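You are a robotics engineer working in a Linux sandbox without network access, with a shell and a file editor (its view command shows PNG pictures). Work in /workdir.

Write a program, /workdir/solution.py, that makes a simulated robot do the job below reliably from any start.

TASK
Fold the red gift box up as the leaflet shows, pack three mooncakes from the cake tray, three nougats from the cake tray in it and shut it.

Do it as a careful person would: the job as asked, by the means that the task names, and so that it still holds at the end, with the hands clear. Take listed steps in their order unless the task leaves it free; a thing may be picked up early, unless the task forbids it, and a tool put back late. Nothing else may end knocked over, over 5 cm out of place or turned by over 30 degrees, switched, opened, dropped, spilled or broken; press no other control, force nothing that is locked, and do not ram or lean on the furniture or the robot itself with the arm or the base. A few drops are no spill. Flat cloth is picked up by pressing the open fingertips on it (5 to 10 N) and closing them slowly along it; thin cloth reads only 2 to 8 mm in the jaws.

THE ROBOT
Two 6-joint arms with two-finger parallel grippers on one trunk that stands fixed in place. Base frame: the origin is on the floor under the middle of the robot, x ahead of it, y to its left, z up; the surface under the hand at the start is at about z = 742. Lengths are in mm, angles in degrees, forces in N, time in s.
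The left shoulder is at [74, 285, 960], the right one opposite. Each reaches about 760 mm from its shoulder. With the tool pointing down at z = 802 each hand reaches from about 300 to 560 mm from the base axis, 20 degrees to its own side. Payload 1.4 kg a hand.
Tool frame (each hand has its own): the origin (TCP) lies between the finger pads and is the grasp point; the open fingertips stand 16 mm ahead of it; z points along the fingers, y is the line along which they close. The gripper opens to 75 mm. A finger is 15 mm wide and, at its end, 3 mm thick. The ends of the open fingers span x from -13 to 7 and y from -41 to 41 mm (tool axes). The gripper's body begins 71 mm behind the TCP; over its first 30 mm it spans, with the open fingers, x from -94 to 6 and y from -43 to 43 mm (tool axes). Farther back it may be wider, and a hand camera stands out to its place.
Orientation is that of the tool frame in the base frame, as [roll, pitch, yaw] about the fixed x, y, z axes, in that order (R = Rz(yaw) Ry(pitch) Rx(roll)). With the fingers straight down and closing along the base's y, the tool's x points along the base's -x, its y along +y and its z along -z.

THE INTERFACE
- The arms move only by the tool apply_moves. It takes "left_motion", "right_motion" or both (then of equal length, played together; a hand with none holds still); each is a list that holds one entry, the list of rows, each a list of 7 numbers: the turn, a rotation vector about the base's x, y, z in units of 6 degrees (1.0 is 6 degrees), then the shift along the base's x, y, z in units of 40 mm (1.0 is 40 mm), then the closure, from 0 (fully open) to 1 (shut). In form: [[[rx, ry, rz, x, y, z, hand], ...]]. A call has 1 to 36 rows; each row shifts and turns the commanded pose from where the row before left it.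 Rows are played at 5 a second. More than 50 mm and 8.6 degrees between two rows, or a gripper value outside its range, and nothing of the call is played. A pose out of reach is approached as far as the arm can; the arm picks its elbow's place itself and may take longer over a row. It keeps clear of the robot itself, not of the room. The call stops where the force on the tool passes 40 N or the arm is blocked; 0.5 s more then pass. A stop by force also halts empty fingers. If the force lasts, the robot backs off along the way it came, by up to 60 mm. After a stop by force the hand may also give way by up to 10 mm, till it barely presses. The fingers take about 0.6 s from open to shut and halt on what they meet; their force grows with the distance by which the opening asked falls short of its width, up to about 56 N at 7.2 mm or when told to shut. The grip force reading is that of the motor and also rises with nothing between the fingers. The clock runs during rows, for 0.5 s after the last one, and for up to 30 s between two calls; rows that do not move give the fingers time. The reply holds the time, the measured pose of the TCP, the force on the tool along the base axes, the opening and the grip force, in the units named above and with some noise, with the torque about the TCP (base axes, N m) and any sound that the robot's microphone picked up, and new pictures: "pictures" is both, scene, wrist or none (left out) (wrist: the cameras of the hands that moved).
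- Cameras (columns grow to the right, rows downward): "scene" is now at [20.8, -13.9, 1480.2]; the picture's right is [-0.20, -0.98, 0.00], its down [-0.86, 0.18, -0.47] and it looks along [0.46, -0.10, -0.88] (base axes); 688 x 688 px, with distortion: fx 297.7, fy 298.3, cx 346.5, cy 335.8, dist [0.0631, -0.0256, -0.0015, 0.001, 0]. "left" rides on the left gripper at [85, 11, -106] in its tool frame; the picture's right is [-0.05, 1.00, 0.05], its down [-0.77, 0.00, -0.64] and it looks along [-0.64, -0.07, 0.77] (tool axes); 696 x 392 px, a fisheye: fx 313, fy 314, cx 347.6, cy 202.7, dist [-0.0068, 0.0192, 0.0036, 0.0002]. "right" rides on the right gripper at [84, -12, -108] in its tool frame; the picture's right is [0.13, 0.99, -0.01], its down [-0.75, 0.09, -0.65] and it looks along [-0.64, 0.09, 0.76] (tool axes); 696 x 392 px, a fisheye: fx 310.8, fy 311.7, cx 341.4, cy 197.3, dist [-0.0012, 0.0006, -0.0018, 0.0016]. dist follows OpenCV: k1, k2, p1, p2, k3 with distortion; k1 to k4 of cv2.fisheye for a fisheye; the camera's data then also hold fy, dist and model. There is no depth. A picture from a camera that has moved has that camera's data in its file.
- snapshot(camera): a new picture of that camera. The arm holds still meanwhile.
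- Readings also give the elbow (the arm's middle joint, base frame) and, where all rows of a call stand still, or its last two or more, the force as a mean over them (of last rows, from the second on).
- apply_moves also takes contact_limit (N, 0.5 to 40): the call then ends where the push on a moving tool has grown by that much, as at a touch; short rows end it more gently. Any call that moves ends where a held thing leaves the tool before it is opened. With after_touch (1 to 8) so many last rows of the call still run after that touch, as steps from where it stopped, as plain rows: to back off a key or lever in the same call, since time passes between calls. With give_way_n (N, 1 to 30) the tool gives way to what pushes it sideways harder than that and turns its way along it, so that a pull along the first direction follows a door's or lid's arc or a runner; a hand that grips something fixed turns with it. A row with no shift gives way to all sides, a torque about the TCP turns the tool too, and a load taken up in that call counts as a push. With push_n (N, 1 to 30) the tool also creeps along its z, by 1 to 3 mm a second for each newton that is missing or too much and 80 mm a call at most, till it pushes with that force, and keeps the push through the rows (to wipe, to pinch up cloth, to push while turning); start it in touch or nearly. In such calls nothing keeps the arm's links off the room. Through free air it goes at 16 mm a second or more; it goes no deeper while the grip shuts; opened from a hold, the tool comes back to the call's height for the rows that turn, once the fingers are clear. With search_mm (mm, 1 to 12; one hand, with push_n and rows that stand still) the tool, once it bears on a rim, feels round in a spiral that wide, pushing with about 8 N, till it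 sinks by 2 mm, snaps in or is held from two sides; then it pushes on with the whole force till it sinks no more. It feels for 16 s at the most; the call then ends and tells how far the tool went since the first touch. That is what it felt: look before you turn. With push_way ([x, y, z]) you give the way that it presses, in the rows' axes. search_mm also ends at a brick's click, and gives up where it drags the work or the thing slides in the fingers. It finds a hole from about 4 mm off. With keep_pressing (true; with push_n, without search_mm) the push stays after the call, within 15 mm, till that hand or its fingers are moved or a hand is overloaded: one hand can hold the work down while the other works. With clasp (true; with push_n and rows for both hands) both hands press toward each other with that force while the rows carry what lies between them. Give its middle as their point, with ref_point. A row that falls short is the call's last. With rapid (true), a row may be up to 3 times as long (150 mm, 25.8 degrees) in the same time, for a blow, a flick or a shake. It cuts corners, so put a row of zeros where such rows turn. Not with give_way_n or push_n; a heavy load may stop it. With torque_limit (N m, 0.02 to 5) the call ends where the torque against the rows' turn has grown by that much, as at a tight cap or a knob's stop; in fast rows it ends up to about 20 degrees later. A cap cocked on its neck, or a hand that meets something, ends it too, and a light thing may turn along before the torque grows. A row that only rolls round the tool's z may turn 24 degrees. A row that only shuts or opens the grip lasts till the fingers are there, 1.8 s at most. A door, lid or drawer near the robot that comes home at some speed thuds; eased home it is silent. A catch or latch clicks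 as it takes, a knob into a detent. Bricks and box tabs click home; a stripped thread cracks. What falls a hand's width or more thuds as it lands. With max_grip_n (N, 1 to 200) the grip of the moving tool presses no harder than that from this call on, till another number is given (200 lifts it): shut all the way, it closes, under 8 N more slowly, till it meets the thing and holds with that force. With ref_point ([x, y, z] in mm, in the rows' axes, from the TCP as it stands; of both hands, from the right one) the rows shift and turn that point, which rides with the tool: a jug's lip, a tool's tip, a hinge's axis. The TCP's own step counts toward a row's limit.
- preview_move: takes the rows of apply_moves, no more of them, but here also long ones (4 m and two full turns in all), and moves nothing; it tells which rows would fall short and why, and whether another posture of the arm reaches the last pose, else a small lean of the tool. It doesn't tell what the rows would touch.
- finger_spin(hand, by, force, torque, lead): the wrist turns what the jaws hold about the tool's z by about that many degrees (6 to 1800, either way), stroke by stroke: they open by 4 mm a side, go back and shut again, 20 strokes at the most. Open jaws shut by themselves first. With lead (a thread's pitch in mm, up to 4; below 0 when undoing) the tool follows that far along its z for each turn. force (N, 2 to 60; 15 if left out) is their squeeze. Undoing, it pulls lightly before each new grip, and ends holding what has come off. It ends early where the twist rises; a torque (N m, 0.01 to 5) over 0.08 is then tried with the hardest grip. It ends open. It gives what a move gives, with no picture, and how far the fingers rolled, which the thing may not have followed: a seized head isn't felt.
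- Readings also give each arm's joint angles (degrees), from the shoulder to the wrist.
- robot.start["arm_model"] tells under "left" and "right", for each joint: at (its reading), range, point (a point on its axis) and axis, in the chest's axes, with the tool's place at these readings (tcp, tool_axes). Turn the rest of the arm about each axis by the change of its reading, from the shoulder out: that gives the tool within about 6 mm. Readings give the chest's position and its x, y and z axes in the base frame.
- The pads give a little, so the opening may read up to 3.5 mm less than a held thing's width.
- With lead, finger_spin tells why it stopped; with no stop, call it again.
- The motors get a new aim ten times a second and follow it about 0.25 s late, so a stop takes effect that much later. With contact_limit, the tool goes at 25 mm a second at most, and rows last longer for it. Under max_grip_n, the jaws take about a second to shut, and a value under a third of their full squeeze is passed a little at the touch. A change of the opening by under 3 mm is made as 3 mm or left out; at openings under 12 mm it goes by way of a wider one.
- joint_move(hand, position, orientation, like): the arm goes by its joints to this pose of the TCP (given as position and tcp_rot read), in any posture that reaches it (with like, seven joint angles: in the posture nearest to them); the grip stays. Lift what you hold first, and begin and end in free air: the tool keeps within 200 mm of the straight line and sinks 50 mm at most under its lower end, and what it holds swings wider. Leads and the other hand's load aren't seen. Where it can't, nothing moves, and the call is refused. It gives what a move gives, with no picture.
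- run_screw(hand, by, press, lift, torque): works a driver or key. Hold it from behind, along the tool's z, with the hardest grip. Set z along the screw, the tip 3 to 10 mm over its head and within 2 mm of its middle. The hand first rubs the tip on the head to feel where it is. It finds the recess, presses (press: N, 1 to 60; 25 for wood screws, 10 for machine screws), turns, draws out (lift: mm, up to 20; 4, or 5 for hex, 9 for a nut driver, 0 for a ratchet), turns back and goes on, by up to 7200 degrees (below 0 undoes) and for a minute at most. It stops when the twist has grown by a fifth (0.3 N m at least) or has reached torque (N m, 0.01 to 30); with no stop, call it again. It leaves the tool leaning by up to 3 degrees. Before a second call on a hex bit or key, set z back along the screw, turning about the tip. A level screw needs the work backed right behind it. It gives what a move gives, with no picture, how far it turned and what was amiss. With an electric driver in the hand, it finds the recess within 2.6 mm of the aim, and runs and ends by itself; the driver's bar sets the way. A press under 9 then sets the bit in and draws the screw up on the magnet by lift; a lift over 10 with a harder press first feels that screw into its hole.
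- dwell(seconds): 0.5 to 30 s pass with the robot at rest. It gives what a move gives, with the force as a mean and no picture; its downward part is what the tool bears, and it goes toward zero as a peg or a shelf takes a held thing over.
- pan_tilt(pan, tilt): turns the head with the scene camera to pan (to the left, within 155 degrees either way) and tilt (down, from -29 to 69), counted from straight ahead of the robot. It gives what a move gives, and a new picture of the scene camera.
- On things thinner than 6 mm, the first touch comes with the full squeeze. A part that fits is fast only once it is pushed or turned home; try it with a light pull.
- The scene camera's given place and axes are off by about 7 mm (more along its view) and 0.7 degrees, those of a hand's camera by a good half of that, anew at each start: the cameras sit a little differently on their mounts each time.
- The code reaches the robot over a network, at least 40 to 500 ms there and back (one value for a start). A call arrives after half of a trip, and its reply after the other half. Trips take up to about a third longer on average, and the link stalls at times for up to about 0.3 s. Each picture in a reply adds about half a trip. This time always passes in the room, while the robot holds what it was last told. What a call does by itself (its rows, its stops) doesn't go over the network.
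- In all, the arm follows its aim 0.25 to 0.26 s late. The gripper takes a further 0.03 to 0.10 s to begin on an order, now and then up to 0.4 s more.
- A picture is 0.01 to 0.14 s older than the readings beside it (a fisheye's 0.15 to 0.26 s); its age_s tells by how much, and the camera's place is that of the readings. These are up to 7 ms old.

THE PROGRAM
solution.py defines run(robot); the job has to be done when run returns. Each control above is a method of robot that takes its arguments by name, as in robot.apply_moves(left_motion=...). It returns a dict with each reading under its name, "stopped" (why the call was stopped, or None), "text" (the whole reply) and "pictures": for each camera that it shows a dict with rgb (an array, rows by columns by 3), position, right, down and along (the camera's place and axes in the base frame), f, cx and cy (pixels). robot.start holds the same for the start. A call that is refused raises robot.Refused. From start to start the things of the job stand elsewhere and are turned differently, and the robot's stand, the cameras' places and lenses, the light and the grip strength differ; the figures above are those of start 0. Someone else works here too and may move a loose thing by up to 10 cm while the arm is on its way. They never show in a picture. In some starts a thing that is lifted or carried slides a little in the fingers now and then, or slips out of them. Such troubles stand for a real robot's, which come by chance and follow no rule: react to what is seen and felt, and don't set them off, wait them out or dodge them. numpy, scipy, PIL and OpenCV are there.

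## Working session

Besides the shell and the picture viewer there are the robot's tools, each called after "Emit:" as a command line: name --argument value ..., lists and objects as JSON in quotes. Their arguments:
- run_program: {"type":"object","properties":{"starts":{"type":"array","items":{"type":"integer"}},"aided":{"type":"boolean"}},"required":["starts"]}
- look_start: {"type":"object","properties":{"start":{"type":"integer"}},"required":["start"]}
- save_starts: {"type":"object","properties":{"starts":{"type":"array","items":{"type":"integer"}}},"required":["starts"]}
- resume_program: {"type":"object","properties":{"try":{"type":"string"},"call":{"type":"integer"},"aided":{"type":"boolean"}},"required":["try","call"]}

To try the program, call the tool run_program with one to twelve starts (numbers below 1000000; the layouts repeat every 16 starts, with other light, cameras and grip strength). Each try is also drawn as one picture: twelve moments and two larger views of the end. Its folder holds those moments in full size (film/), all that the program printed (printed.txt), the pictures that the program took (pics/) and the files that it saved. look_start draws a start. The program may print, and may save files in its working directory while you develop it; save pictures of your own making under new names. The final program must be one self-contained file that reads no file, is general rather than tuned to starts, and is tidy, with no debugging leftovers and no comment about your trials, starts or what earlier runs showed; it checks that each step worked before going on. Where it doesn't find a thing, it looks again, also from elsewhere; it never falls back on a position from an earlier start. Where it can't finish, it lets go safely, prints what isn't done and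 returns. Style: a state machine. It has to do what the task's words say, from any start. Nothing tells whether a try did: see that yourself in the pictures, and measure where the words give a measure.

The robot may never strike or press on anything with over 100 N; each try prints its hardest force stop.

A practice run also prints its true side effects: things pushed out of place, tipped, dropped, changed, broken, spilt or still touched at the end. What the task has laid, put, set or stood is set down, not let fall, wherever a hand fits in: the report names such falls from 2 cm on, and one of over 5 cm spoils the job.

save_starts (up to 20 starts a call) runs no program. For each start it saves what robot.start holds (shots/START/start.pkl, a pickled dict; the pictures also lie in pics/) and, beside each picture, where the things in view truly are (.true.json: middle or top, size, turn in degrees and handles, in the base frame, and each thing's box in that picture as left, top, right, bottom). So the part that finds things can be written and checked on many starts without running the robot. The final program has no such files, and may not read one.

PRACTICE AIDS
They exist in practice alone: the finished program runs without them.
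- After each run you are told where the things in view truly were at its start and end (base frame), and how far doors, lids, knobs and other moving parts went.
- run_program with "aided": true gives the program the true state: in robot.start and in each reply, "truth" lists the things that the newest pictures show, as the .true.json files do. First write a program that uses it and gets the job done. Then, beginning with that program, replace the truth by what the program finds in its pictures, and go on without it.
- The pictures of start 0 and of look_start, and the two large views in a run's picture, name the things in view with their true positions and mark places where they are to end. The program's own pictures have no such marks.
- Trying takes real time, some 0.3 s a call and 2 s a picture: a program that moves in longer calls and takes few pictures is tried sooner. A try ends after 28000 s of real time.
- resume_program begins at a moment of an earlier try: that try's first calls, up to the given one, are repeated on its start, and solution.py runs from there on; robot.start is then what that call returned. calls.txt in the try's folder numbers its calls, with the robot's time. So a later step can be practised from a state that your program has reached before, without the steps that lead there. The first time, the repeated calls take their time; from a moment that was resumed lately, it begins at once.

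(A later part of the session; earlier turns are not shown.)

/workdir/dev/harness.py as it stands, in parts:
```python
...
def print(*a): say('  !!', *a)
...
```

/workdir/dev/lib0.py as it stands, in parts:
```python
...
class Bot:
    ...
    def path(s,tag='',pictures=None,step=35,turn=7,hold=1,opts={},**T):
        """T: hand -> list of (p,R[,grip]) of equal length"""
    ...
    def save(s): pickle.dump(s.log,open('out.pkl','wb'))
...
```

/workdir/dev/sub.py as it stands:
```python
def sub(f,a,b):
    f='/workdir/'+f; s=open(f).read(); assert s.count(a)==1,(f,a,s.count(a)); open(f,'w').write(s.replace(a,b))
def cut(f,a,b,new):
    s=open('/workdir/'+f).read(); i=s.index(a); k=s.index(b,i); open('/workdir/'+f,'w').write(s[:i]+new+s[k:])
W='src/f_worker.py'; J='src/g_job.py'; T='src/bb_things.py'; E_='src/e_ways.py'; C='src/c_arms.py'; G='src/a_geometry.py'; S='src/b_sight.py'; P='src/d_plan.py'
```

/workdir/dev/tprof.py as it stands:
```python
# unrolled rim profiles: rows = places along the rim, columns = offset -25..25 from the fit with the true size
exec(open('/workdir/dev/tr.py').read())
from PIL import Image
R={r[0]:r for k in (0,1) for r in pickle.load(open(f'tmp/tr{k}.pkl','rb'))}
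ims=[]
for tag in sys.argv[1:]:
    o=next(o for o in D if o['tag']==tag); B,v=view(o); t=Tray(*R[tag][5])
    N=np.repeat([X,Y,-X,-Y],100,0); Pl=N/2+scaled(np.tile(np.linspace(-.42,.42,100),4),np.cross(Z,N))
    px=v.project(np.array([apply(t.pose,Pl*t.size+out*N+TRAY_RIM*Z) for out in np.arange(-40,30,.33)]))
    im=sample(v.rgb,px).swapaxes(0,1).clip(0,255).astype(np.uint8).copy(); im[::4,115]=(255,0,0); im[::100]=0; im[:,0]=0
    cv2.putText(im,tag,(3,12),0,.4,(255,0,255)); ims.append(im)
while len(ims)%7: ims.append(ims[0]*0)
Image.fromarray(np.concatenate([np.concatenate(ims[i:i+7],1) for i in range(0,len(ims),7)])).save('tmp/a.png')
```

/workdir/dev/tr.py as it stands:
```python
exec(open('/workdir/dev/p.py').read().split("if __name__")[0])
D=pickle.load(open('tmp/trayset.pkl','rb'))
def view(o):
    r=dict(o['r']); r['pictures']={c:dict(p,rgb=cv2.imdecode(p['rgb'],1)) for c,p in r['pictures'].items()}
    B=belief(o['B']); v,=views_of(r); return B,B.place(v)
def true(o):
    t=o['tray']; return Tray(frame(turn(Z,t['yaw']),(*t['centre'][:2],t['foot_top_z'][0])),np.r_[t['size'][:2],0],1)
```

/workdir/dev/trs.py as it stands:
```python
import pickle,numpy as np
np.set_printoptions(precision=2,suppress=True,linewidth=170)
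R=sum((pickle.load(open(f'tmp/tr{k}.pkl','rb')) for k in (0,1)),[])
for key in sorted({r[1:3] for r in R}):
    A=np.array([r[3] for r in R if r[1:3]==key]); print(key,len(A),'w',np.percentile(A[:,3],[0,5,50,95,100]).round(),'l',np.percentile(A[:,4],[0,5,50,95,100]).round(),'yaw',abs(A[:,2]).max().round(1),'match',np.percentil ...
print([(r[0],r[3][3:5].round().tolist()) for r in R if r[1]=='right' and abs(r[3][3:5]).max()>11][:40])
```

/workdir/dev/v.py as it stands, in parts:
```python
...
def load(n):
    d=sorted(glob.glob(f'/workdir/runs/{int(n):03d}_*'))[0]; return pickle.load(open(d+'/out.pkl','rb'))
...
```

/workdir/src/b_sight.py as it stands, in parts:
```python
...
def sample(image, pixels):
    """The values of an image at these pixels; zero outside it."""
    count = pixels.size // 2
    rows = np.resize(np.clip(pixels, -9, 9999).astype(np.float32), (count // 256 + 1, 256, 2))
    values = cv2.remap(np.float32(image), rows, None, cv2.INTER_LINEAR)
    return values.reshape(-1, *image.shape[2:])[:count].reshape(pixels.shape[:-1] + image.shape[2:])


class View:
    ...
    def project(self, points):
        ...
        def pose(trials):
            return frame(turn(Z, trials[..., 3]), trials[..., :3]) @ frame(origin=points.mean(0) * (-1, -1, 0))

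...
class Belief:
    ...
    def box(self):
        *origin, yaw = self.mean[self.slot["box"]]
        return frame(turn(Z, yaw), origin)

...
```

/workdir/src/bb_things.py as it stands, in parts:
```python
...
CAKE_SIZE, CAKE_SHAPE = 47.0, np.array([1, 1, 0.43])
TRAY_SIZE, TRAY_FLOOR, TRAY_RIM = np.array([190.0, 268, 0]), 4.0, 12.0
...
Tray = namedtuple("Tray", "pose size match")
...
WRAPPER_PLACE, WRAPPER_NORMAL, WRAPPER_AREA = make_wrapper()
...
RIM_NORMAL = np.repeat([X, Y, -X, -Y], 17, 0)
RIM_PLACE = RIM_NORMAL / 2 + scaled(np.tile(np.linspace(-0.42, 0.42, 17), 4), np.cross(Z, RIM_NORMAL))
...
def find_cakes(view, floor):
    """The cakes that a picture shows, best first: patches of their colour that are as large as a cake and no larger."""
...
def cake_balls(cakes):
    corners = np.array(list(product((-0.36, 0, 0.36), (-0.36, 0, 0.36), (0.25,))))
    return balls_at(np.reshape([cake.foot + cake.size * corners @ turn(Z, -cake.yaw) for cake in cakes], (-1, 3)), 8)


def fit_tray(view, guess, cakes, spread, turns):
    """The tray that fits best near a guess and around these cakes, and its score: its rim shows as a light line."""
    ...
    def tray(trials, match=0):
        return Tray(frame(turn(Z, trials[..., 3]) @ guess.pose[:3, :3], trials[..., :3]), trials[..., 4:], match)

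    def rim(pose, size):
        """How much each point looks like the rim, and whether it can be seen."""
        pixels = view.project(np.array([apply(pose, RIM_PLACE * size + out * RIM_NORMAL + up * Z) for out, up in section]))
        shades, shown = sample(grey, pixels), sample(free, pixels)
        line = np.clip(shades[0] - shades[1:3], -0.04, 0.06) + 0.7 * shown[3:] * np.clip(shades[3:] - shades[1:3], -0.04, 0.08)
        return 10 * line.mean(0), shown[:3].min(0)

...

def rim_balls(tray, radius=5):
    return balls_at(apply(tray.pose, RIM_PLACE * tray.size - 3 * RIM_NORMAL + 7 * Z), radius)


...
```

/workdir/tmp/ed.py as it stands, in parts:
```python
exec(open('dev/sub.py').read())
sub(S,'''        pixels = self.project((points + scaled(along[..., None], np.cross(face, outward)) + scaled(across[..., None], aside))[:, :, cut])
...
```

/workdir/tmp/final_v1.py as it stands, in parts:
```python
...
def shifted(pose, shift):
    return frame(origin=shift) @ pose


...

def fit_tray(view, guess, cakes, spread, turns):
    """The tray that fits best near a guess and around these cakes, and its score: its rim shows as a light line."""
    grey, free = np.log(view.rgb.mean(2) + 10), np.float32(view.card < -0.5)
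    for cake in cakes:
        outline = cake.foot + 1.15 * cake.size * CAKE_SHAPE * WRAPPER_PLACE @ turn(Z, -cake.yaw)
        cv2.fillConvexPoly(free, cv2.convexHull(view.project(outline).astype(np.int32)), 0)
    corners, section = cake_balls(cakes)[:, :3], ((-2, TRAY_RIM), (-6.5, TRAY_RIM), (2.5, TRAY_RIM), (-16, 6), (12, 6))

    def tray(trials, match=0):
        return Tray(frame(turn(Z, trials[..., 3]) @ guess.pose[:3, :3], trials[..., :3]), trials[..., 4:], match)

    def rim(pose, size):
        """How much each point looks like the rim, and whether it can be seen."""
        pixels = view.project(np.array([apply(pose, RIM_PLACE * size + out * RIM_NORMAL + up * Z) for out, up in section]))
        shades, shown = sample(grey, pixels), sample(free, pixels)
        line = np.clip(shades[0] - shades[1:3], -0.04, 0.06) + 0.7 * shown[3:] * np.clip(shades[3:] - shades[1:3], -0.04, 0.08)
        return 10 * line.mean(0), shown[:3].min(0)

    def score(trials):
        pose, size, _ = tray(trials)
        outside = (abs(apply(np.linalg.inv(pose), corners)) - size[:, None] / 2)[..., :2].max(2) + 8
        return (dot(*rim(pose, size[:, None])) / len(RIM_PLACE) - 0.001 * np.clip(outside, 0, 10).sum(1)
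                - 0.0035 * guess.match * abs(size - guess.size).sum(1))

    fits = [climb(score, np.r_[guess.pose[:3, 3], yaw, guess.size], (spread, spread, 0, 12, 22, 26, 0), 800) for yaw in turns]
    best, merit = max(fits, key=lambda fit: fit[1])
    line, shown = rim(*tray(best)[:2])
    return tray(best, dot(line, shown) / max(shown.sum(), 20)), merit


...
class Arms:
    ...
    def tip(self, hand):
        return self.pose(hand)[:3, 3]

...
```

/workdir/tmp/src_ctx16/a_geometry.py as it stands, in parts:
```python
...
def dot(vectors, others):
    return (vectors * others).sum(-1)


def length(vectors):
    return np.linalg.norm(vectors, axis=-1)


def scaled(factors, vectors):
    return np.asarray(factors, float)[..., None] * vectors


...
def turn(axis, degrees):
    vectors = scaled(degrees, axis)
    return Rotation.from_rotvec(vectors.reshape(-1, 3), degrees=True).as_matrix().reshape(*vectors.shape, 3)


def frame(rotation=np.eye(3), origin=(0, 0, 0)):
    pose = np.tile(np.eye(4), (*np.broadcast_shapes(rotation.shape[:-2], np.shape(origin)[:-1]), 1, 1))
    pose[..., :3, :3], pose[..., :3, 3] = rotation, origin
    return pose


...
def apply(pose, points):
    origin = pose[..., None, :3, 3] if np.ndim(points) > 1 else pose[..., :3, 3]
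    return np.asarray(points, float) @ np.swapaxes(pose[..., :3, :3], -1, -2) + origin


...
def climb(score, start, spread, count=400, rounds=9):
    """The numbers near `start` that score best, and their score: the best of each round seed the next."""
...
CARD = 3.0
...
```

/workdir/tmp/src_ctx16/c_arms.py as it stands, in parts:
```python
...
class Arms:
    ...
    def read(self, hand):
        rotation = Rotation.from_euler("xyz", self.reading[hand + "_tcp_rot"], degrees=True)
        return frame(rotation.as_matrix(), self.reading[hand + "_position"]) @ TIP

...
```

View /workdir/tmp/a.png

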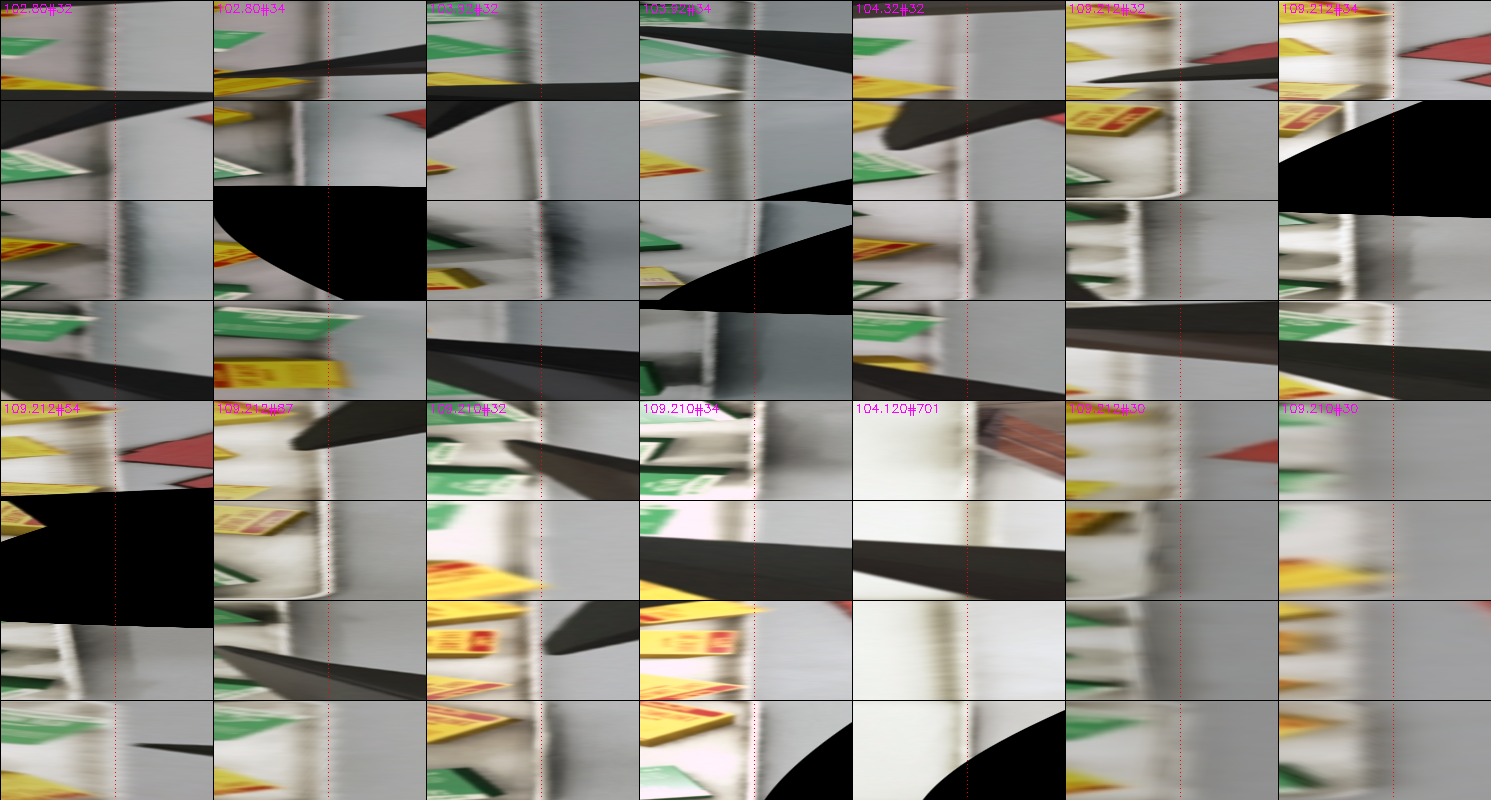

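```bash
cd /workdir && cat > dev/tset2.py <<'E'
exec(open('/workdir/dev/tr.py').read())
out=[]; O=np.arange(-50,46,.5)
for o in D[int(sys.argv[1])::2]:
    if o['tag']<'101': continue
    B,v=view(o); T=true(o); lv=B.box[2,3]-CARD/2
    C=find_cakes(v,lv+TRAY_FLOOR) if o['state'] not in('return tray','clear box') else []
    C=[c for c in C if length(c.foot-T.pose[:3,3])<150]
    t,m=fit_tray(v,Tray(frame(T.pose[:3,:3],np.r_[T.pose[:2,3],lv]),T.size,4),C,30,[0])
    grey, free = np.log(v.rgb.mean(2) + 10), np.float32(v.card < -0.5)
    for cake in C:
        outline = cake.foot + 1.15 * cake.size * CAKE_SHAPE * WRAPPER_PLACE @ turn(Z, -cake.yaw)
        cv2.fillConvexPoly(free, cv2.convexHull(v.project(outline).astype(np.int32)), 0)
    px=v.project(np.array([[apply(t.pose,RIM_PLACE*t.size+x*RIM_NORMAL+up*Z) for x in O] for up in (TRAY_RIM,6)]))
    out.append((o['tag'],o['cam'],sample(grey,px),sample(free,px),t.size-T.size))
pickle.dump(out,open(f'tmp/ts{sys.argv[1]}.pkl','wb'))
E
export OMP_NUM_THREADS=1 OPENBLAS_NUM_THREADS=1; time (python dev/tset2.py 0 & python dev/tset2.py 1; wait)
cat > dev/tsc.py <<'E'
import pickle,numpy as np
S=sum((pickle.load(open(f'tmp/ts{k}.pkl','rb')) for k in (0,1)),[])
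G=np.array([s[2] for s in S]); F=np.array([s[3] for s in S]); near=np.array([s[1]!='scene' for s in S])
sh=np.arange(-25,26)
def at(A,x,h=0): return A[:,h,((sh+x+50)*2).astype(int)]
g=[at(G,-2),at(G,-6.5),at(G,2.5),at(G,-16,1),at(G,12,1)]; f=[at(F,-2),at(F,-6.5),at(F,2.5),at(F,-16,1),at(F,12,1)]
shown=np.minimum(np.minimum(f[0],f[1]),f[2]); c=np.clip
base=(c(g[0]-g[1],-.04,.06)+c(g[0]-g[2],-.04,.06))/2; far=(f[3]*c(g[3]-g[1],-.04,.08)+f[4]*c(g[4]-g[2],-.04,.08))/2
def ev(name,line):
    sc=(10*line*shown).reshape(len(S),len(sh),4,17).sum(3)/68; vis=shown[:,25].reshape(-1,4,17).sum(2)
    mg=sc[:,abs(sh)<=5].max(1)-sc[:,abs(sh)>7].max(1); o=name.ljust(34)
    match=(10*line*shown)[:,25].sum(1)/np.maximum(shown[:,25].sum(1),20)
    for sel in (near,~near):
        m=mg[sel][vis[sel]>6]; o+=' | n%d wrong %d <.02: %d p1 %.3f p5 %.3f med %.3f match %s'%(len(m),(m<0).sum(),(m<.02).sum(),*np.percentile(m,[1,5,50]),np.percentile(match[sel],[0,50]).round(2))
    print(o); return mg,vis
if __name__=='__main__':
    ev('now',base+.7*far)
    for k in (.3,.5): ev('far %.1f'%k,base+k*far)
    for hi in (.06,.12):
        for w in (.5,1): ev('peak %s %s'%(hi,w),base+.7*far+w*c(g[0]-np.maximum(g[1],g[2]),0,hi))
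    for lo,hi in ((-.06,0),(-.06,.04),(-.06,.1),(-.1,.15)):
        for w in (.3,.6): ev('table %s %s %s'%(lo,hi,w),base+.7*far+w*f[4]*c(g[0]-g[4],lo,hi))
    for hi in (.1,.15): ev('clip %s'%hi,(c(g[0]-g[1],-.04,hi)+c(g[0]-g[2],-.04,hi))/2+.7*far)
E
python dev/tsc.py
```

```text
now                                | n1100 wrong 24 <.02: 89 p1 -0.017 p5 0.014 med 0.070 match [0.03 0.89] | n736 wrong 254 <.02: 372 p1 -0.068 p5 -0.051 med 0.020 match [0.25 0.47]
far 0.3                            | n1100 wrong 12 <.02: 49 p1 -0.001 p5 0.022 med 0.073 match [0.02 0.68] | n736 wrong 153 <.02: 357 p1 -0.047 p5 -0.023 med 0.021 match [0.13 0.33]
far 0.5                            | n1100 wrong 15 <.02: 67 p1 -0.010 p5 0.018 med 0.072 match [0.02 0.79] | n736 wrong 191 <.02: 374 p1 -0.058 p5 -0.036 med 0.019 match [0.19 0.4 ]
peak 0.06 0.5                      | n1100 wrong 19 <.02: 56 p1 -0.018 p5 0.020 med 0.115 match [0.03 1.13] | n736 wrong 223 <.02: 338 p1 -0.082 p5 -0.050 med 0.024 match [0.25 0.51]
peak 0.06 1                        | n1100 wrong 19 <.02: 47 p1 -0.021 p5 0.025 med 0.160 match [0.04 1.36] | n736 wrong 211 <.02: 317 p1 -0.093 p5 -0.051 med 0.028 match [0.25 0.55]
peak 0.12 0.5                      | n1100 wrong 19 <.02: 55 p1 -0.019 p5 0.021 med 0.137 match [0.03 1.26] | n736 wrong 221 <.02: 331 p1 -0.082 p5 -0.050 med 0.025 match [0.25 0.51]
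peak 0.12 1                        | n1100 wrong 18 <.02: 46 p1 -0.021 p5 0.025 med 0.203 match [0.04 1.62] | n736 wrong 207 <.02: 317 p1 -0.093 p5 -0.051 med 0.029 match [0.25 0.55]
table -0.06 0 0.3                  | n1100 wrong 27 <.02: 68 p1 -0.020 p5 0.013 med 0.083 match [0.02 0.88] | n736 wrong 146 <.02: 281 p1 -0.067 p5 -0.043 med 0.032 match [0.16 0.43]
table -0.06 0 0.6                  | n1100 wrong 42 <.02: 71 p1 -0.030 p5 0.009 med 0.092 match [0.02 0.88] | n736 wrong 143 <.02: 182 p1 -0.070 p5 -0.052 med 0.054 match [0.07 0.41]
table -0.06 0.04 0.3               | n1100 wrong 41 <.02: 69 p1 -0.032 p5 0.007 med 0.092 match [0.03 0.98] | n736 wrong 129 <.02: 197 p1 -0.074 p5 -0.047 med 0.047 match [0.2  0.52]
table -0.06 0.04 0.6               | n1100 wrong 69 <.02: 89 p1 -0.052 p5 -0.013 med 0.104 match [0.03 1.08] | n736 wrong 148 <.02: 181 p1 -0.102 p5 -0.079 med 0.076 match [0.15 0.57]
table -0.06 0.1 0.3                | n1100 wrong 62 <.02: 86 p1 -0.042 p5 -0.003 med 0.106 match [0.03 1.11] | n736 wrong 126 <.02: 176 p1 -0.075 p5 -0.059 med 0.060 match [0.26 0.6 ]
table -0.06 0.1 0.6                | n1100 wrong 95 <.02: 118 p1 -0.110 p5 -0.041 med 0.115 match [0.03 1.31] | n736 wrong 171 <.02: 216 p1 -0.176 p5 -0.102 med 0.066 match [0.15 0.76]
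table -0.1 0.15 0.3                | n1100 wrong 69 <.02: 90 p1 -0.064 p5 -0.009 med 0.114 match [0.03 1.16] | n736 wrong 127 <.02: 167 p1 -0.115 p5 -0.071 med 0.064 match [0.23 0.65]
table -0.1 0.15 0.6                | n1100 wrong 140 <.02: 181 p1 -0.168 p5 -0.066 med 0.112 match [0.03 1.44] | n736 wrong 210 <.02: 268 p1 -0.293 p5 -0.157 med 0.049 match [-0.01  0.84]
clip 0.1                           | n1100 wrong 20 <.02: 51 p1 -0.011 p5 0.022 med 0.096 match [0.03 1.18] | n736 wrong 186 <.02: 246 p1 -0.071 p5 -0.050 med 0.040 match [0.26 0.6 ]
clip 0.15                          | n1100 wrong 18 <.02: 39 p1 -0.021 p5 0.031 med 0.121 match [0.04 1.45] | n736 wrong 141 <.02: 186 p1 -0.078 p5 -0.053 med 0.058 match [0.26 0.7 ]
real	3m24.650s
user	6m14.622s
sys	0m22.946s
```

```bash
cd /workdir && python - <<'E'
import sys; sys.path.insert(0,'dev')
from tsc import *
for hi in (.1,.15,.25):
  for lo in (-.04,-.1,-hi):
    for k in (0,.35,.7):
        ev('clip %s %s far %s'%(lo,hi,k),(c(g[0]-g[1],lo,hi)+c(g[0]-g[2],lo,hi))/2+k*far)
mg,vis=ev('x',(c(g[0]-g[1],-.1,.15)+c(g[0]-g[2],-.1,.15))/2+.35*far)
print([(S[i][0],j,int(vis[i,j]),round(float(mg[i,j]),3)) for i,j in zip(*np.nonzero((mg<.0)&(vis>6)&near[:,None]))])
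E
```

```text
clip -0.04 0.1 far 0               | n1100 wrong 17 <.02: 50 p1 -0.019 p5 0.021 med 0.091 match [0.03 0.8 ] | n736 wrong 141 <.02: 222 p1 -0.084 p5 -0.046 med 0.043 match [0.04 0.35]
clip -0.04 0.1 far 0.35            | n1100 wrong 12 <.02: 33 p1 -0.012 p5 0.026 med 0.098 match [0.03 0.99] | n736 wrong 129 <.02: 210 p1 -0.055 p5 -0.035 med 0.042 match [0.15 0.48]
clip -0.04 0.1 far 0.7             | n1100 wrong 20 <.02: 51 p1 -0.011 p5 0.022 med 0.096 match [0.03 1.18] | n736 wrong 186 <.02: 246 p1 -0.071 p5 -0.050 med 0.040 match [0.26 0.6 ]
clip -0.1 0.1 far 0                | n1100 wrong 15 <.02: 47 p1 -0.024 p5 0.022 med 0.096 match [0.03 0.8 ] | n736 wrong 157 <.02: 231 p1 -0.101 p5 -0.059 med 0.046 match [-0.07  0.31]
clip -0.1 0.1 far 0.35             | n1100 wrong 13 <.02: 18 p1 -0.028 p5 0.039 med 0.113 match [0.03 0.99] | n736 wrong 136 <.02: 206 p1 -0.060 p5 -0.040 med 0.042 match [0.06 0.44]
clip -0.1 0.1 far 0.7              | n1100 wrong 14 <.02: 18 p1 -0.015 p5 0.039 med 0.116 match [0.03 1.17] | n736 wrong 184 <.02: 286 p1 -0.066 p5 -0.044 med 0.037 match [0.16 0.56]
clip -0.1 0.1 far 0                | n1100 wrong 15 <.02: 47 p1 -0.024 p5 0.022 med 0.096 match [0.03 0.8 ] | n736 wrong 157 <.02: 231 p1 -0.101 p5 -0.059 med 0.046 match [-0.07  0.31]
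clip -0.1 0.1 far 0.35             | n1100 wrong 13 <.02: 18 p1 -0.028 p5 0.039 med 0.113 match [0.03 0.99] | n736 wrong 136 <.02: 206 p1 -0.060 p5 -0.040 med 0.042 match [0.06 0.44]
clip -0.1 0.1 far 0.7              | n1100 wrong 14 <.02: 18 p1 -0.015 p5 0.039 med 0.116 match [0.03 1.17] | n736 wrong 184 <.02: 286 p1 -0.066 p5 -0.044 med 0.037 match [0.16 0.56]
clip -0.04 0.15 far 0              | n1100 wrong 13 <.02: 32 p1 -0.027 p5 0.030 med 0.118 match [0.04 1.08] | n736 wrong 116 <.02: 186 p1 -0.131 p5 -0.062 med 0.059 match [0.04 0.46]
clip -0.04 0.15 far 0.35           | n1100 wrong 13 <.02: 26 p1 -0.025 p5 0.033 med 0.121 match [0.04 1.26] | n736 wrong 109 <.02: 155 p1 -0.092 p5 -0.051 med 0.061 match [0.15 0.58]
clip -0.04 0.15 far 0.7            | n1100 wrong 18 <.02: 39 p1 -0.021 p5 0.031 med 0.121 match [0.04 1.45] | n736 wrong 141 <.02: 186 p1 -0.078 p5 -0.053 med 0.058 match [0.26 0.7 ]
clip -0.1 0.15 far 0               | n1100 wrong 13 <.02: 28 p1 -0.039 p5 0.033 med 0.130 match [0.04 1.07] | n736 wrong 129 <.02: 196 p1 -0.143 p5 -0.068 med 0.063 match [-0.05  0.42]
clip -0.1 0.15 far 0.35            | n1100 wrong 13 <.02: 17 p1 -0.041 p5 0.046 med 0.140 match [0.04 1.26] | n736 wrong 113 <.02: 145 p1 -0.092 p5 -0.051 med 0.062 match [0.06 0.54]
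clip -0.1 0.15 far 0.7             | n1100 wrong 13 <.02: 16 p1 -0.039 p5 0.051 med 0.142 match [0.04 1.44] | n736 wrong 106 <.02: 175 p1 -0.069 p5 -0.050 med 0.056 match [0.16 0.67]
clip -0.15 0.15 far 0              | n1100 wrong 13 <.02: 28 p1 -0.039 p5 0.033 med 0.131 match [0.04 1.07] | n736 wrong 130 <.02: 196 p1 -0.143 p5 -0.074 med 0.063 match [-0.19  0.4 ]
clip -0.15 0.15 far 0.35           | n1100 wrong 13 <.02: 17 p1 -0.041 p5 0.047 med 0.141 match [0.04 1.25] | n736 wrong 116 <.02: 147 p1 -0.092 p5 -0.051 med 0.063 match [-0.01  0.52]
clip -0.15 0.15 far 0.7            | n1100 wrong 13 <.02: 16 p1 -0.039 p5 0.052 med 0.146 match [0.04 1.43] | n736 wrong 129 <.02: 199 p1 -0.069 p5 -0.048 med 0.056 match [0.13 0.65]
clip -0.04 0.25 far 0              | n1100 wrong 13 <.02: 17 p1 -0.052 p5 0.043 med 0.161 match [0.06 1.45] | n736 wrong 113 <.02: 171 p1 -0.214 p5 -0.090 med 0.076 match [0.04 0.54]
clip -0.04 0.25 far 0.35           | n1100 wrong 13 <.02: 14 p1 -0.052 p5 0.048 med 0.162 match [0.06 1.63] | n736 wrong 102 <.02: 127 p1 -0.175 p5 -0.076 med 0.081 match [0.15 0.67]
clip -0.04 0.25 far 0.7            | n1100 wrong 14 <.02: 15 p1 -0.048 p5 0.048 med 0.161 match [0.06 1.82] | n736 wrong 111 <.02: 131 p1 -0.141 p5 -0.078 med 0.077 match [0.26 0.79]
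clip -0.1 0.25 far 0               | n1100 wrong 13 <.02: 14 p1 -0.058 p5 0.047 med 0.178 match [0.06 1.44] | n736 wrong 113 <.02: 180 p1 -0.215 p5 -0.100 med 0.075 match [-0.05  0.49]
clip -0.1 0.25 far 0.35            | n1100 wrong 13 <.02: 13 p1 -0.056 p5 0.058 med 0.185 match [0.06 1.63] | n736 wrong 100 <.02: 127 p1 -0.168 p5 -0.086 med 0.080 match [0.06 0.61]
clip -0.1 0.25 far 0.7             | n1100 wrong 13 <.02: 13 p1 -0.055 p5 0.061 med 0.188 match [0.06 1.81] | n736 wrong 104 <.02: 125 p1 -0.119 p5 -0.073 med 0.075 match [0.16 0.71]
clip -0.25 0.25 far 0              | n1100 wrong 13 <.02: 14 p1 -0.058 p5 0.047 med 0.180 match [0.06 1.44] | n736 wrong 115 <.02: 182 p1 -0.214 p5 -0.100 med 0.075 match [-0.31  0.48]
clip -0.25 0.25 far 0.35           | n1100 wrong 13 <.02: 13 p1 -0.056 p5 0.059 med 0.187 match [0.06 1.62] | n736 wrong 103 <.02: 127 p1 -0.168 p5 -0.086 med 0.083 match [-0.13  0.6 ]
clip -0.25 0.25 far 0.7            | n1100 wrong 13 <.02: 13 p1 -0.055 p5 0.063 med 0.192 match [0.06 1.81] | n736 wrong 107 <.02: 134 p1 -0.116 p5 -0.071 med 0.075 match [0.04 0.7 ]
x                                  | n1100 wrong 13 <.02: 17 p1 -0.041 p5 0.046 med 0.140 match [0.04 1.26] | n736 wrong 113 <.02: 145 p1 -0.092 p5 -0.051 med 0.062 match [0.06 0.54]
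[('101.59#56', np.int64(1), 6, -0.066), ('101.59#746', np.int64(3), 9, -0.072), ('101.72#48', np.int64(1), 9, -0.043), ('102.80#719', np.int64(3), 17, -0.057), ('102.91#34', np.int64(1), 7, -0.046), ('103.97#34', np.int64(0), 9, -0.062), ('103.97#823', np.int64(1), 7, -0.058), ('103.97#842', np.int64(3), 9, -0.066), ('101.72#721', np.int64(3), 10, -0.092), ('102.81#34', np.int64(3), 7, -0.027), ('102.90#34', np.int64(0), 8, -0.066), ('103.72#51', np.int64(1), 10, -0.041), ('104.112#34', np.int64(3), 10, -0.088)]
```

```bash
cd /workdir && python - <<'E'
exec(open('dev/sub.py').read())
cut(T,'    def rim(pose, size):','def rim_balls','''    def rim(pose, size, contrast=0.06):
        """How much each point looks like the rim, counting contrast up to a limit, and whether it can be seen."""
        pixels = view.project(np.array([apply(pose, RIM_PLACE * size + out * RIM_NORMAL + up * Z) for out, up in section]))
        shades, shown = sample(grey, pixels), sample(free, pixels)
        line = np.clip(shades[0] - shades[1:3], -contrast / 1.5, contrast)
        return 10 * (line + 0.7 * shown[3:] * np.clip(shades[3:] - shades[1:3], -0.04, 0.08)).mean(0), shown[:3].min(0)

    def score(trials, **limit):
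        pose, size, _ = tray(trials)
        outside = (abs(apply(np.linalg.inv(pose), corners)) - size[:, None] / 2)[..., :2].max(2) + 8
        return (dot(*rim(pose, size[:, None], **limit)) / len(RIM_PLACE) - 0.001 * np.clip(outside, 0, 10).sum(1)
                - 0.0035 * guess.match * abs(size - guess.size).sum(1))

    fits = [climb(score, np.r_[guess.pose[:3, 3], yaw, guess.size], (spread, spread, 0, 12, 22, 26, 0), 800) for yaw in turns]
    best, merit = max(fits, key=lambda fit: fit[1])
    line, shown = rim(*tray(best)[:2])
    for _ in range(2):  # a side may have come to lie on the shadow beside the rim, so each seeks the sharpest line by itself
        for normal in (X, Y, -X, -Y):
            trials = best + scaled(np.arange(-30, 31), np.r_[tray(best).pose[:3, :3] @ normal / 2, 0, abs(normal)])
            usual = abs(trials[:, 4:] - TRAY_SIZE) @ abs(normal) < 0.15 * TRAY_SIZE @ abs(normal)
            best = trials[(score(trials, contrast=0.24) + usual).argmax()]
        best, _ = climb(partial(score, contrast=0.24), best, (3, 3, 0, 2, 4, 4, 0), 160, 5)
    return tray(best, dot(line, shown) / max(shown.sum(), 20)), merit


''')
E
export OMP_NUM_THREADS=1 OPENBLAS_NUM_THREADS=1; (python dev/trt2.py 0 & python dev/trt2.py 1; wait; python dev/trs.py) > tmp/trs.txt 2>&1 &
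sleep 575
```

```text
(no output)
```

```bash
cd /workdir; while pgrep -f trt2.py\ [01] >/dev/null; do sleep 5; done; sleep 3; cat tmp/trs.txt
```

```text
102.83#748 592 right clear box  [ 30.  12.   2. -24.   0.] 1.00
102.87#34 633 right clear tray  [-11. -28.  -2.  -3.   2.] 0.61
102.87#49 634 right clear tray  [-12. -28.  -1.   2. -12.] 0.92
104.32#701 886 right return tray  [-30. -17.  -1. -39.   2.] 0.77
('right', 'clear box') 1 w [-24. -24. -24. -24. -24.] l [0. 0. 0. 0. 0.] yaw 1.6 match [1. 1. 1.] t 3.8
('right', 'clear tray') 106 w [-11.  -5.  -1.   3.   5.] l [-33. -13.  -2.   6.   8.] yaw 2.6 match [0.55 0.66 0.85] t 4.5
('right', 'return tray') 127 w [-40. -36.  -0.   2.   3.] l [-23.  -8.  -1.   3.   4.] yaw 2.4 match [0.65 0.77 0.94] t 3.3
('scene', 'clear box') 60 w [-2. -2. -0.  3.  5.] l [-33. -19.  -4.   2.   6.] yaw 2.3 match [0.38 0.43 0.51] t 2.8
('scene', 'find cakes') 40 w [-2. -2. -0.  3.  5.] l [-33.  -8.  -3.   5.   6.] yaw 2.3 match [0.34 0.39 0.51] t 3.8
('scene', 'find tray') 38 w [ 0.  0.  2.  6. 20.] l [-0. -0.  3.  7. 17.] yaw 2.5 match [0.35 0.37 0.55] t 3.5
[('102.88#34', [-0.0, -12.0]), ('102.90#34', [-6.0, -19.0]), ('102.90#48', [-2.0, -33.0]), ('102.90#688', [-4.0, -23.0]), ('103.92#34', [-2.0, -13.0]), ('103.92#52', [-2.0, -19.0]), ('103.92#658', [-37.0, -1.0]), ('103.97#842', [-40.0, -9.0]), ('103.97#858', [-38.0, -4.0]), ('104.32#686', [-30.0, 2.0]), ('104.32#701', [-39.0, 2.0]), ('102.81#849', [-36.0, -8.0]), ('102.81#859', [-36.0, -8.0]), ('102.81#861', [-36.0, -10.0]), ('102.81#863', [-35.0, -2.0]), ('102.83#748', [-24.0, 0.0]), ('102.87#49', [2.0, -12.0]), ('102.89#34', [-11.0, -2.0]), ('103.109#34', [-2.0, -13.0]), ('103.93#34', [-2.0, -12.0]), ('103.93#682', [-1.0, -17.0]), ('104.46#32', [0.0, -15.0]), ('104.46#34', [-1.0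, -13.0])]
```

```bash
cd /workdir; python dev/tprof.py 102.88#34 102.90#34 102.90#48 103.92#34 103.92#52 103.92#658 103.97#842 104.32#686 102.81#849 102.83#748 102.89#34 103.109#34 104.46#32 102.87#49
```

```text
(no output)
```

View /workdir/tmp/a.png

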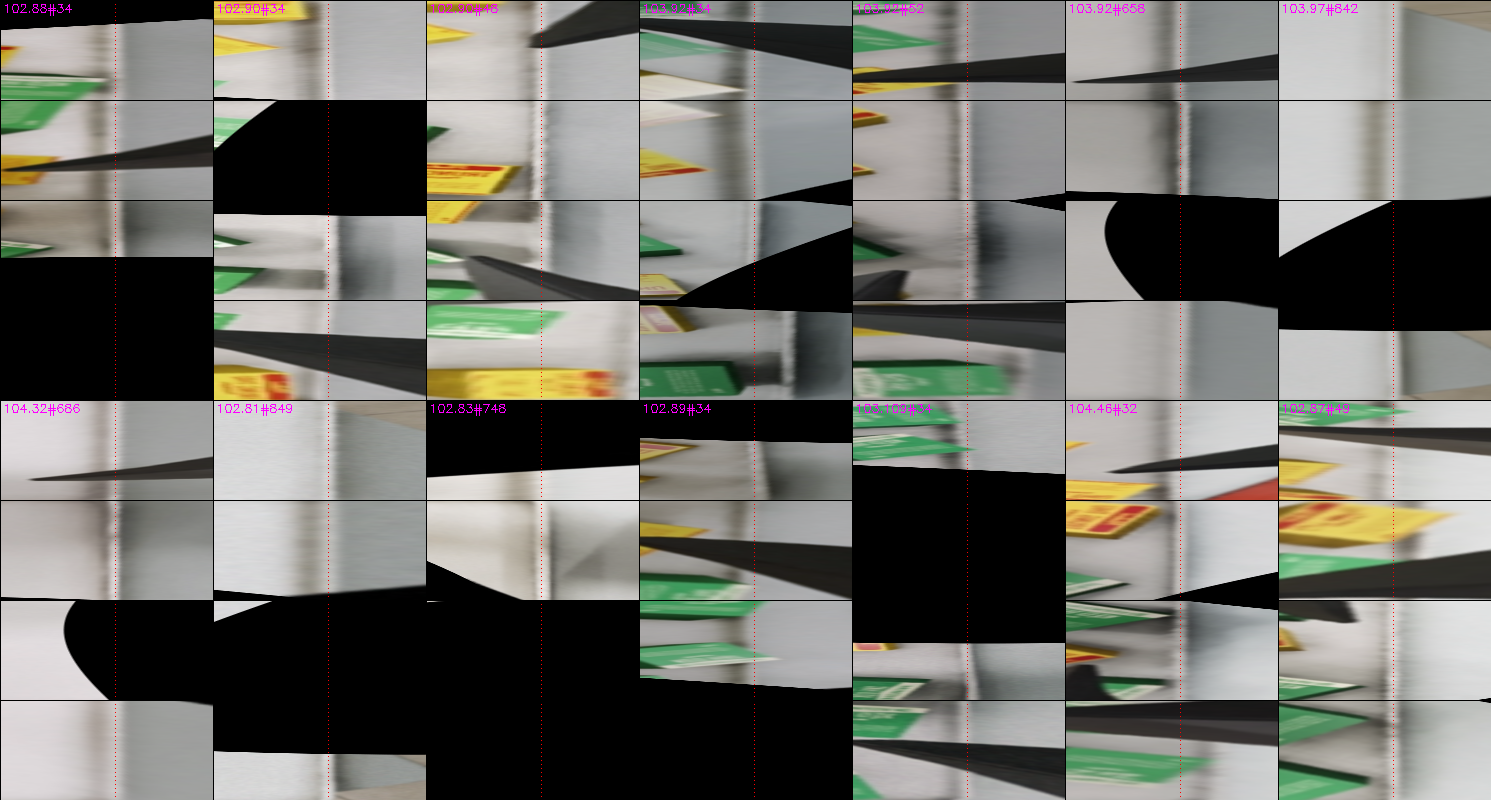

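```bash
cd /workdir; cat > dev/tref.py <<'E'
exec(open('/workdir/dev/tr.py').read())
R=pickle.load(open(f'tmp/tr_old{sys.argv[1]}.pkl','rb')); DD={o['tag']:o for o in D}; c=np.clip
V={'none':None,
 'peak.2':lambda d:c(d.min(0),0,.2),
 'peak-.1':lambda d:c(d.min(0),-.1,.2),
 'peak2':lambda d:2*c(d.min(0),0,.1),
 'peak2-':lambda d:2*c(d.min(0),-.03,.1),
 'gate':lambda d:c(d.mean(0),0,.25)*c(d.min(0)/.04,0,1),
 'geo':lambda d:np.sqrt(c(d,0,.3).prod(0)),
}
out=[]
for r in R:
    o=DD[r[0]]; B,view_=view(o); T=true(o); guess=Tray(*r[5]); lv=B.box[2,3]-CARD/2
    cakes=[k for k in find_cakes(view_,lv+TRAY_FLOOR) if length(k.foot-T.pose[:3,3])<130] if o['state'] not in('return tray','clear box') else []
    grey, free = np.log(view_.rgb.mean(2) + 10), np.float32(view_.card < -0.5)
    for cake in cakes:
        outline = cake.foot + 1.15 * cake.size * CAKE_SHAPE * WRAPPER_PLACE @ turn(Z, -cake.yaw)
        cv2.fillConvexPoly(free, cv2.convexHull(view_.project(outline).astype(np.int32)), 0)
    corners, section = cake_balls(cakes)[:, :3], ((-2, TRAY_RIM), (-6.5, TRAY_RIM), (2.5, TRAY_RIM), (-16, 6), (12, 6))
    def tray(trials): return frame(turn(Z, trials[..., 3]) @ guess.pose[:3, :3], trials[..., :3]), trials[..., 4:]
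    def score(trials,f):
        pose,size=tray(trials)
        pixels = view_.project(np.array([apply(pose, RIM_PLACE * size[:,None] + out * RIM_NORMAL + up * Z) for out, up in section]))
        shades, shown = sample(grey, pixels), sample(free, pixels); d=shades[0]-shades[1:3]
        line=(c(d,-.04,.06)+.7*shown[3:]*c(shades[3:]-shades[1:3],-.04,.08)).mean(0)+f(d)
        outside = (abs(apply(np.linalg.inv(pose), corners)) - size[:, None] / 2)[..., :2].max(2) + 8
        return dot(10*line,shown[:3].min(0))/68-.001*c(outside,0,10).sum(1)-.0035*.7*abs(size-guess.size).sum(1)
    res={}
    for name,f in V.items():
        best=np.r_[guess.pose[:3,3],0,guess.size]
        if f:
            for normal in (X,Y,-X,-Y):
                trials = best + scaled(np.arange(-20, 21), np.r_[tray(best)[0][:3, :3] @ normal / 2, 0, abs(normal)])
                best=trials[score(trials,f).argmax()]
            best,_=climb(partial(score,f=f),best,(3,3,0,2,4,4,0),160,5)
        res[name]=(best[4:]-T.size)[:2]
    out.append((r[0],r[1],res))
pickle.dump(out,open(f'tmp/tref{sys.argv[1]}.pkl','wb'))
E
cat > dev/trefs.py <<'E'
import pickle,numpy as np
R=sum((pickle.load(open(f'tmp/tref{k}.pkl','rb')) for k in (0,1)),[])
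for n in R[0][2]:
    o=n.ljust(8)
    for cam in ('right','scene'):
        A=np.array([r[2][n] for r in R if r[1]==cam]); o+=' %s >9: %d <-9: %d rms %.1f |'%(cam,(A>9).sum(),(A<-9).sum(),np.sqrt((A**2).mean()))
    print(o,*['%s%s'%(r[0],r[2][n].round().astype(int).tolist()) for r in R if r[1]=='right' and abs(r[2][n]).max()>11][:9])
E
export OMP_NUM_THREADS=1 OPENBLAS_NUM_THREADS=1; time (python dev/tref.py 0 & python dev/tref.py 1; wait); python dev/trefs.py
```

```text
none     right >9: 21 <-9: 9 rms 4.2 | scene >9: 38 <-9: 3 rms 6.5 | 102.80#32[6, 14] 102.80#34[5, 14] 102.80#46[5, 14] 102.84#638[-11, -1] 109.210#32[17, 11] 109.210#34[13, -2] 109.210#52[14, 0] 102.81#32[-1, 17] 102.91#818[1, -11]
peak.2   right >9: 5 <-9: 31 rms 5.0 | scene >9: 78 <-9: 0 rms 8.1 | 102.80#34[2, 14] 102.80#46[5, 14] 102.84#640[-3, -12] 102.86#856[-1, -11] 102.88#34[0, -13] 102.90#34[-6, -15] 102.90#688[-4, -16] 103.104#34[1, -18] 103.92#34[-3, -13]
peak-.1  right >9: 3 <-9: 29 rms 4.9 | scene >9: 62 <-9: 10 rms 9.0 | 102.80#46[6, 14] 102.86#34[0, -12] 102.88#34[-1, -12] 102.90#34[-6, -14] 102.90#688[-4, -15] 103.104#34[2, -18] 103.92#34[-3, -13] 103.97#842[-29, -8] 104.116#34[-2, -12]
peak2    right >9: 5 <-9: 30 rms 5.2 | scene >9: 68 <-9: 0 rms 7.3 | 102.80#34[2, 14] 102.80#46[5, 15] 102.84#640[-3, -13] 102.88#34[0, -12] 102.90#34[-6, -19] 102.90#688[-4, -17] 103.104#34[1, -19] 103.92#34[-3, -14] 103.97#842[-29, -9]
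peak2-   right >9: 4 <-9: 27 rms 5.2 | scene >9: 46 <-9: 9 rms 8.0 | 102.80#46[5, 13] 102.84#640[-3, -13] 102.88#34[0, -12] 102.90#34[-6, -19] 102.90#688[-4, -17] 103.104#34[2, -21] 103.92#34[-3, -14] 103.97#842[-29, -8] 104.110#50[0, -20]
gate     right >9: 4 <-9: 34 rms 5.1 | scene >9: 75 <-9: 0 rms 7.7 | 102.80#34[2, 13] 102.84#640[-3, -12] 102.88#34[0, -13] 102.90#34[-6, -19] 102.90#688[-4, -16] 103.104#34[1, -22] 103.92#34[-3, -15] 103.97#842[-31, -9] 104.116#34[-2, -11]
geo      right >9: 4 <-9: 32 rms 5.2 | scene >9: 67 <-9: 0 rms 7.5 | 102.80#34[3, 12] 102.80#46[5, 14] 102.88#34[0, -13] 102.90#34[-6, -15] 102.90#688[-4, -17] 103.104#34[1, -21] 103.92#34[-3, -14] 103.97#842[-29, -9] 104.110#862[0, -12]
real	1m45.183s
user	3m7.255s
sys	0m8.716s
```

```bash
cd /workdir; python - <<'E'
exec(open('dev/sub.py').read())
old=open('tmp/final_v1.py').read(); i=old.index('def fit_tray'); k=old.index('def rim_balls')
cut(T,'def fit_tray','def rim_balls',old[i:k]+'''def rim_shift(view, tray, number):
    """The shift that brings this point of the rim onto the sharpest light line near it; a fit may lie on the rim's shadow."""
    normal, shifts = RIM_NORMAL[number], np.arange(-20, 9)
    near = RIM_PLACE[(RIM_NORMAL @ normal > 0) & (length(RIM_PLACE - RIM_PLACE[number]) < 0.3)] * tray.size + TRAY_RIM * Z
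    pixels = view.project(apply(tray.pose, near + scaled(np.add.outer((-2, -6.5, 2.5), shifts)[..., None], normal)))
    shades, shown = np.log(sample(view.rgb.mean(2), pixels) + 10), sample(view.card, pixels).max(0) < -0.9
    contrast = np.sqrt(np.clip(shades[0] - shades[1:], 0, 0.3).prod(0))
    return shifts[((contrast * shown).mean(1) - 0.001 * abs(shifts)).argmax()] * tray.pose[:3, :3] @ normal


''')
E
cat > dev/trim.py <<'E'
exec(open('/workdir/dev/tr.py').read())
from PIL import Image
R=sum((pickle.load(open(f'tmp/tr_old{k}.pkl','rb')) for k in (0,1)),[]); DD={o['tag']:o for o in D}; ims=[]; A=[]; bad=0
for r in R:
    o=DD[r[0]]
    if r[1]!='right': continue
    B,v=view(o); t=Tray(*r[5]); tip=v.anchor[:3,3]; d=length((apply(t.pose,RIM_PLACE*t.size)-tip)[:,:2]); n=d.argmin()
    if tip[2]-t.pose[2,3]>120: continue
    N=t.pose[:3,:3]@RIM_NORMAL[n]; s=rim_shift(v,t,n)@N; A.append(round(s))
    s2=rim_shift(v,t._replace(pose=shifted(t.pose,(s+14)*N)),n)@N; bad+=abs(s2+14)>2
    if abs(s)>3 or abs(s2+14)>2:
        Pl=RIM_PLACE[n]+scaled(np.linspace(-.3,.3,150),np.cross(Z,RIM_NORMAL[n]))
        px=v.project(np.array([apply(t.pose,Pl*t.size+(out+s)*RIM_NORMAL[n]+TRAY_RIM*Z) for out in np.arange(-40,30,.33)]))
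        im=sample(v.rgb,px).swapaxes(0,1).clip(0,255).astype(np.uint8).copy(); im[::4,115]=(255,0,0); im[0]=0; im[:,0]=0
        cv2.putText(im,r[0]+' %d %d'%(round(s),round(s2)),(3,12),0,.4,(255,0,255)); ims.append(im)
print(sorted(Counter(A).items()),bad)
while len(ims)%7: ims.append(ims[0]*0)
Image.fromarray(np.concatenate([np.concatenate(ims[i:i+7],1) for i in range(0,len(ims),7)])).save('tmp/a.png')
E
python dev/trim.py
```

```text
[(-16, 2), (-14, 1), (-13, 1), (-11, 1), (-8, 2), (-2, 1), (-1, 13), (0, 43), (1, 6)] 2
```

View /workdir/tmp/a.png

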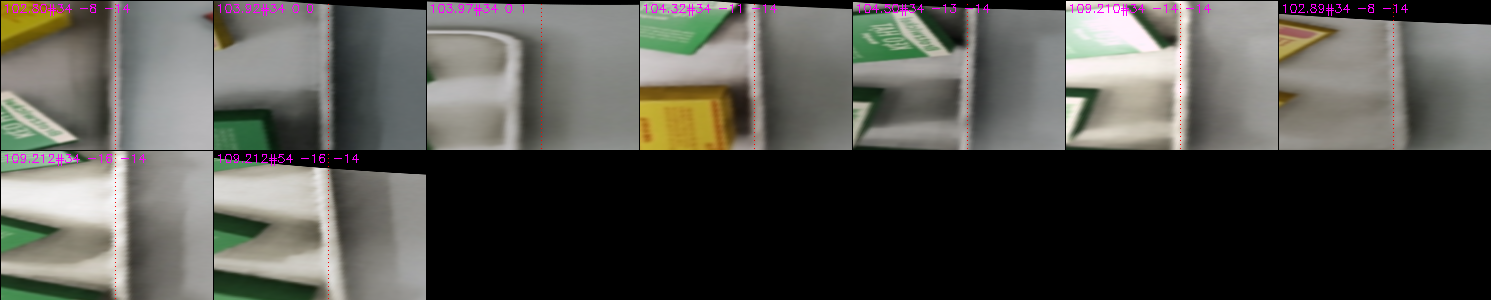

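```bash
cd /workdir; python - <<'E'
exec(open('dev/sub.py').read())
sub(T,'''    shades, shown = np.log(sample(view.rgb.mean(2), pixels) + 10), sample(view.card, pixels).max(0) < -0.9
    contrast = np.sqrt(np.clip(shades[0] - shades[1:], 0, 0.3).prod(0))
    return shifts[((contrast * shown).mean(1) - 0.001''','''    rgb = sample(view.rgb, pixels)
    shades, grey = np.log(rgb.mean(-1) + 10), (rgb.min(-1) > 0.65 * rgb.max(-1)).all(0)
    contrast = np.sqrt(np.clip(shades[0] - shades[1:], 0, 0.3).prod(0))
    return shifts[((contrast * grey).mean(1) - 0.001''')
E
python dev/trim.py
```

```text
[(-16, 1), (-15, 1), (-14, 1), (-13, 1), (-11, 1), (-10, 1), (-8, 2), (-3, 1), (-2, 1), (-1, 10), (0, 41), (1, 8), (2, 1)] 0
```

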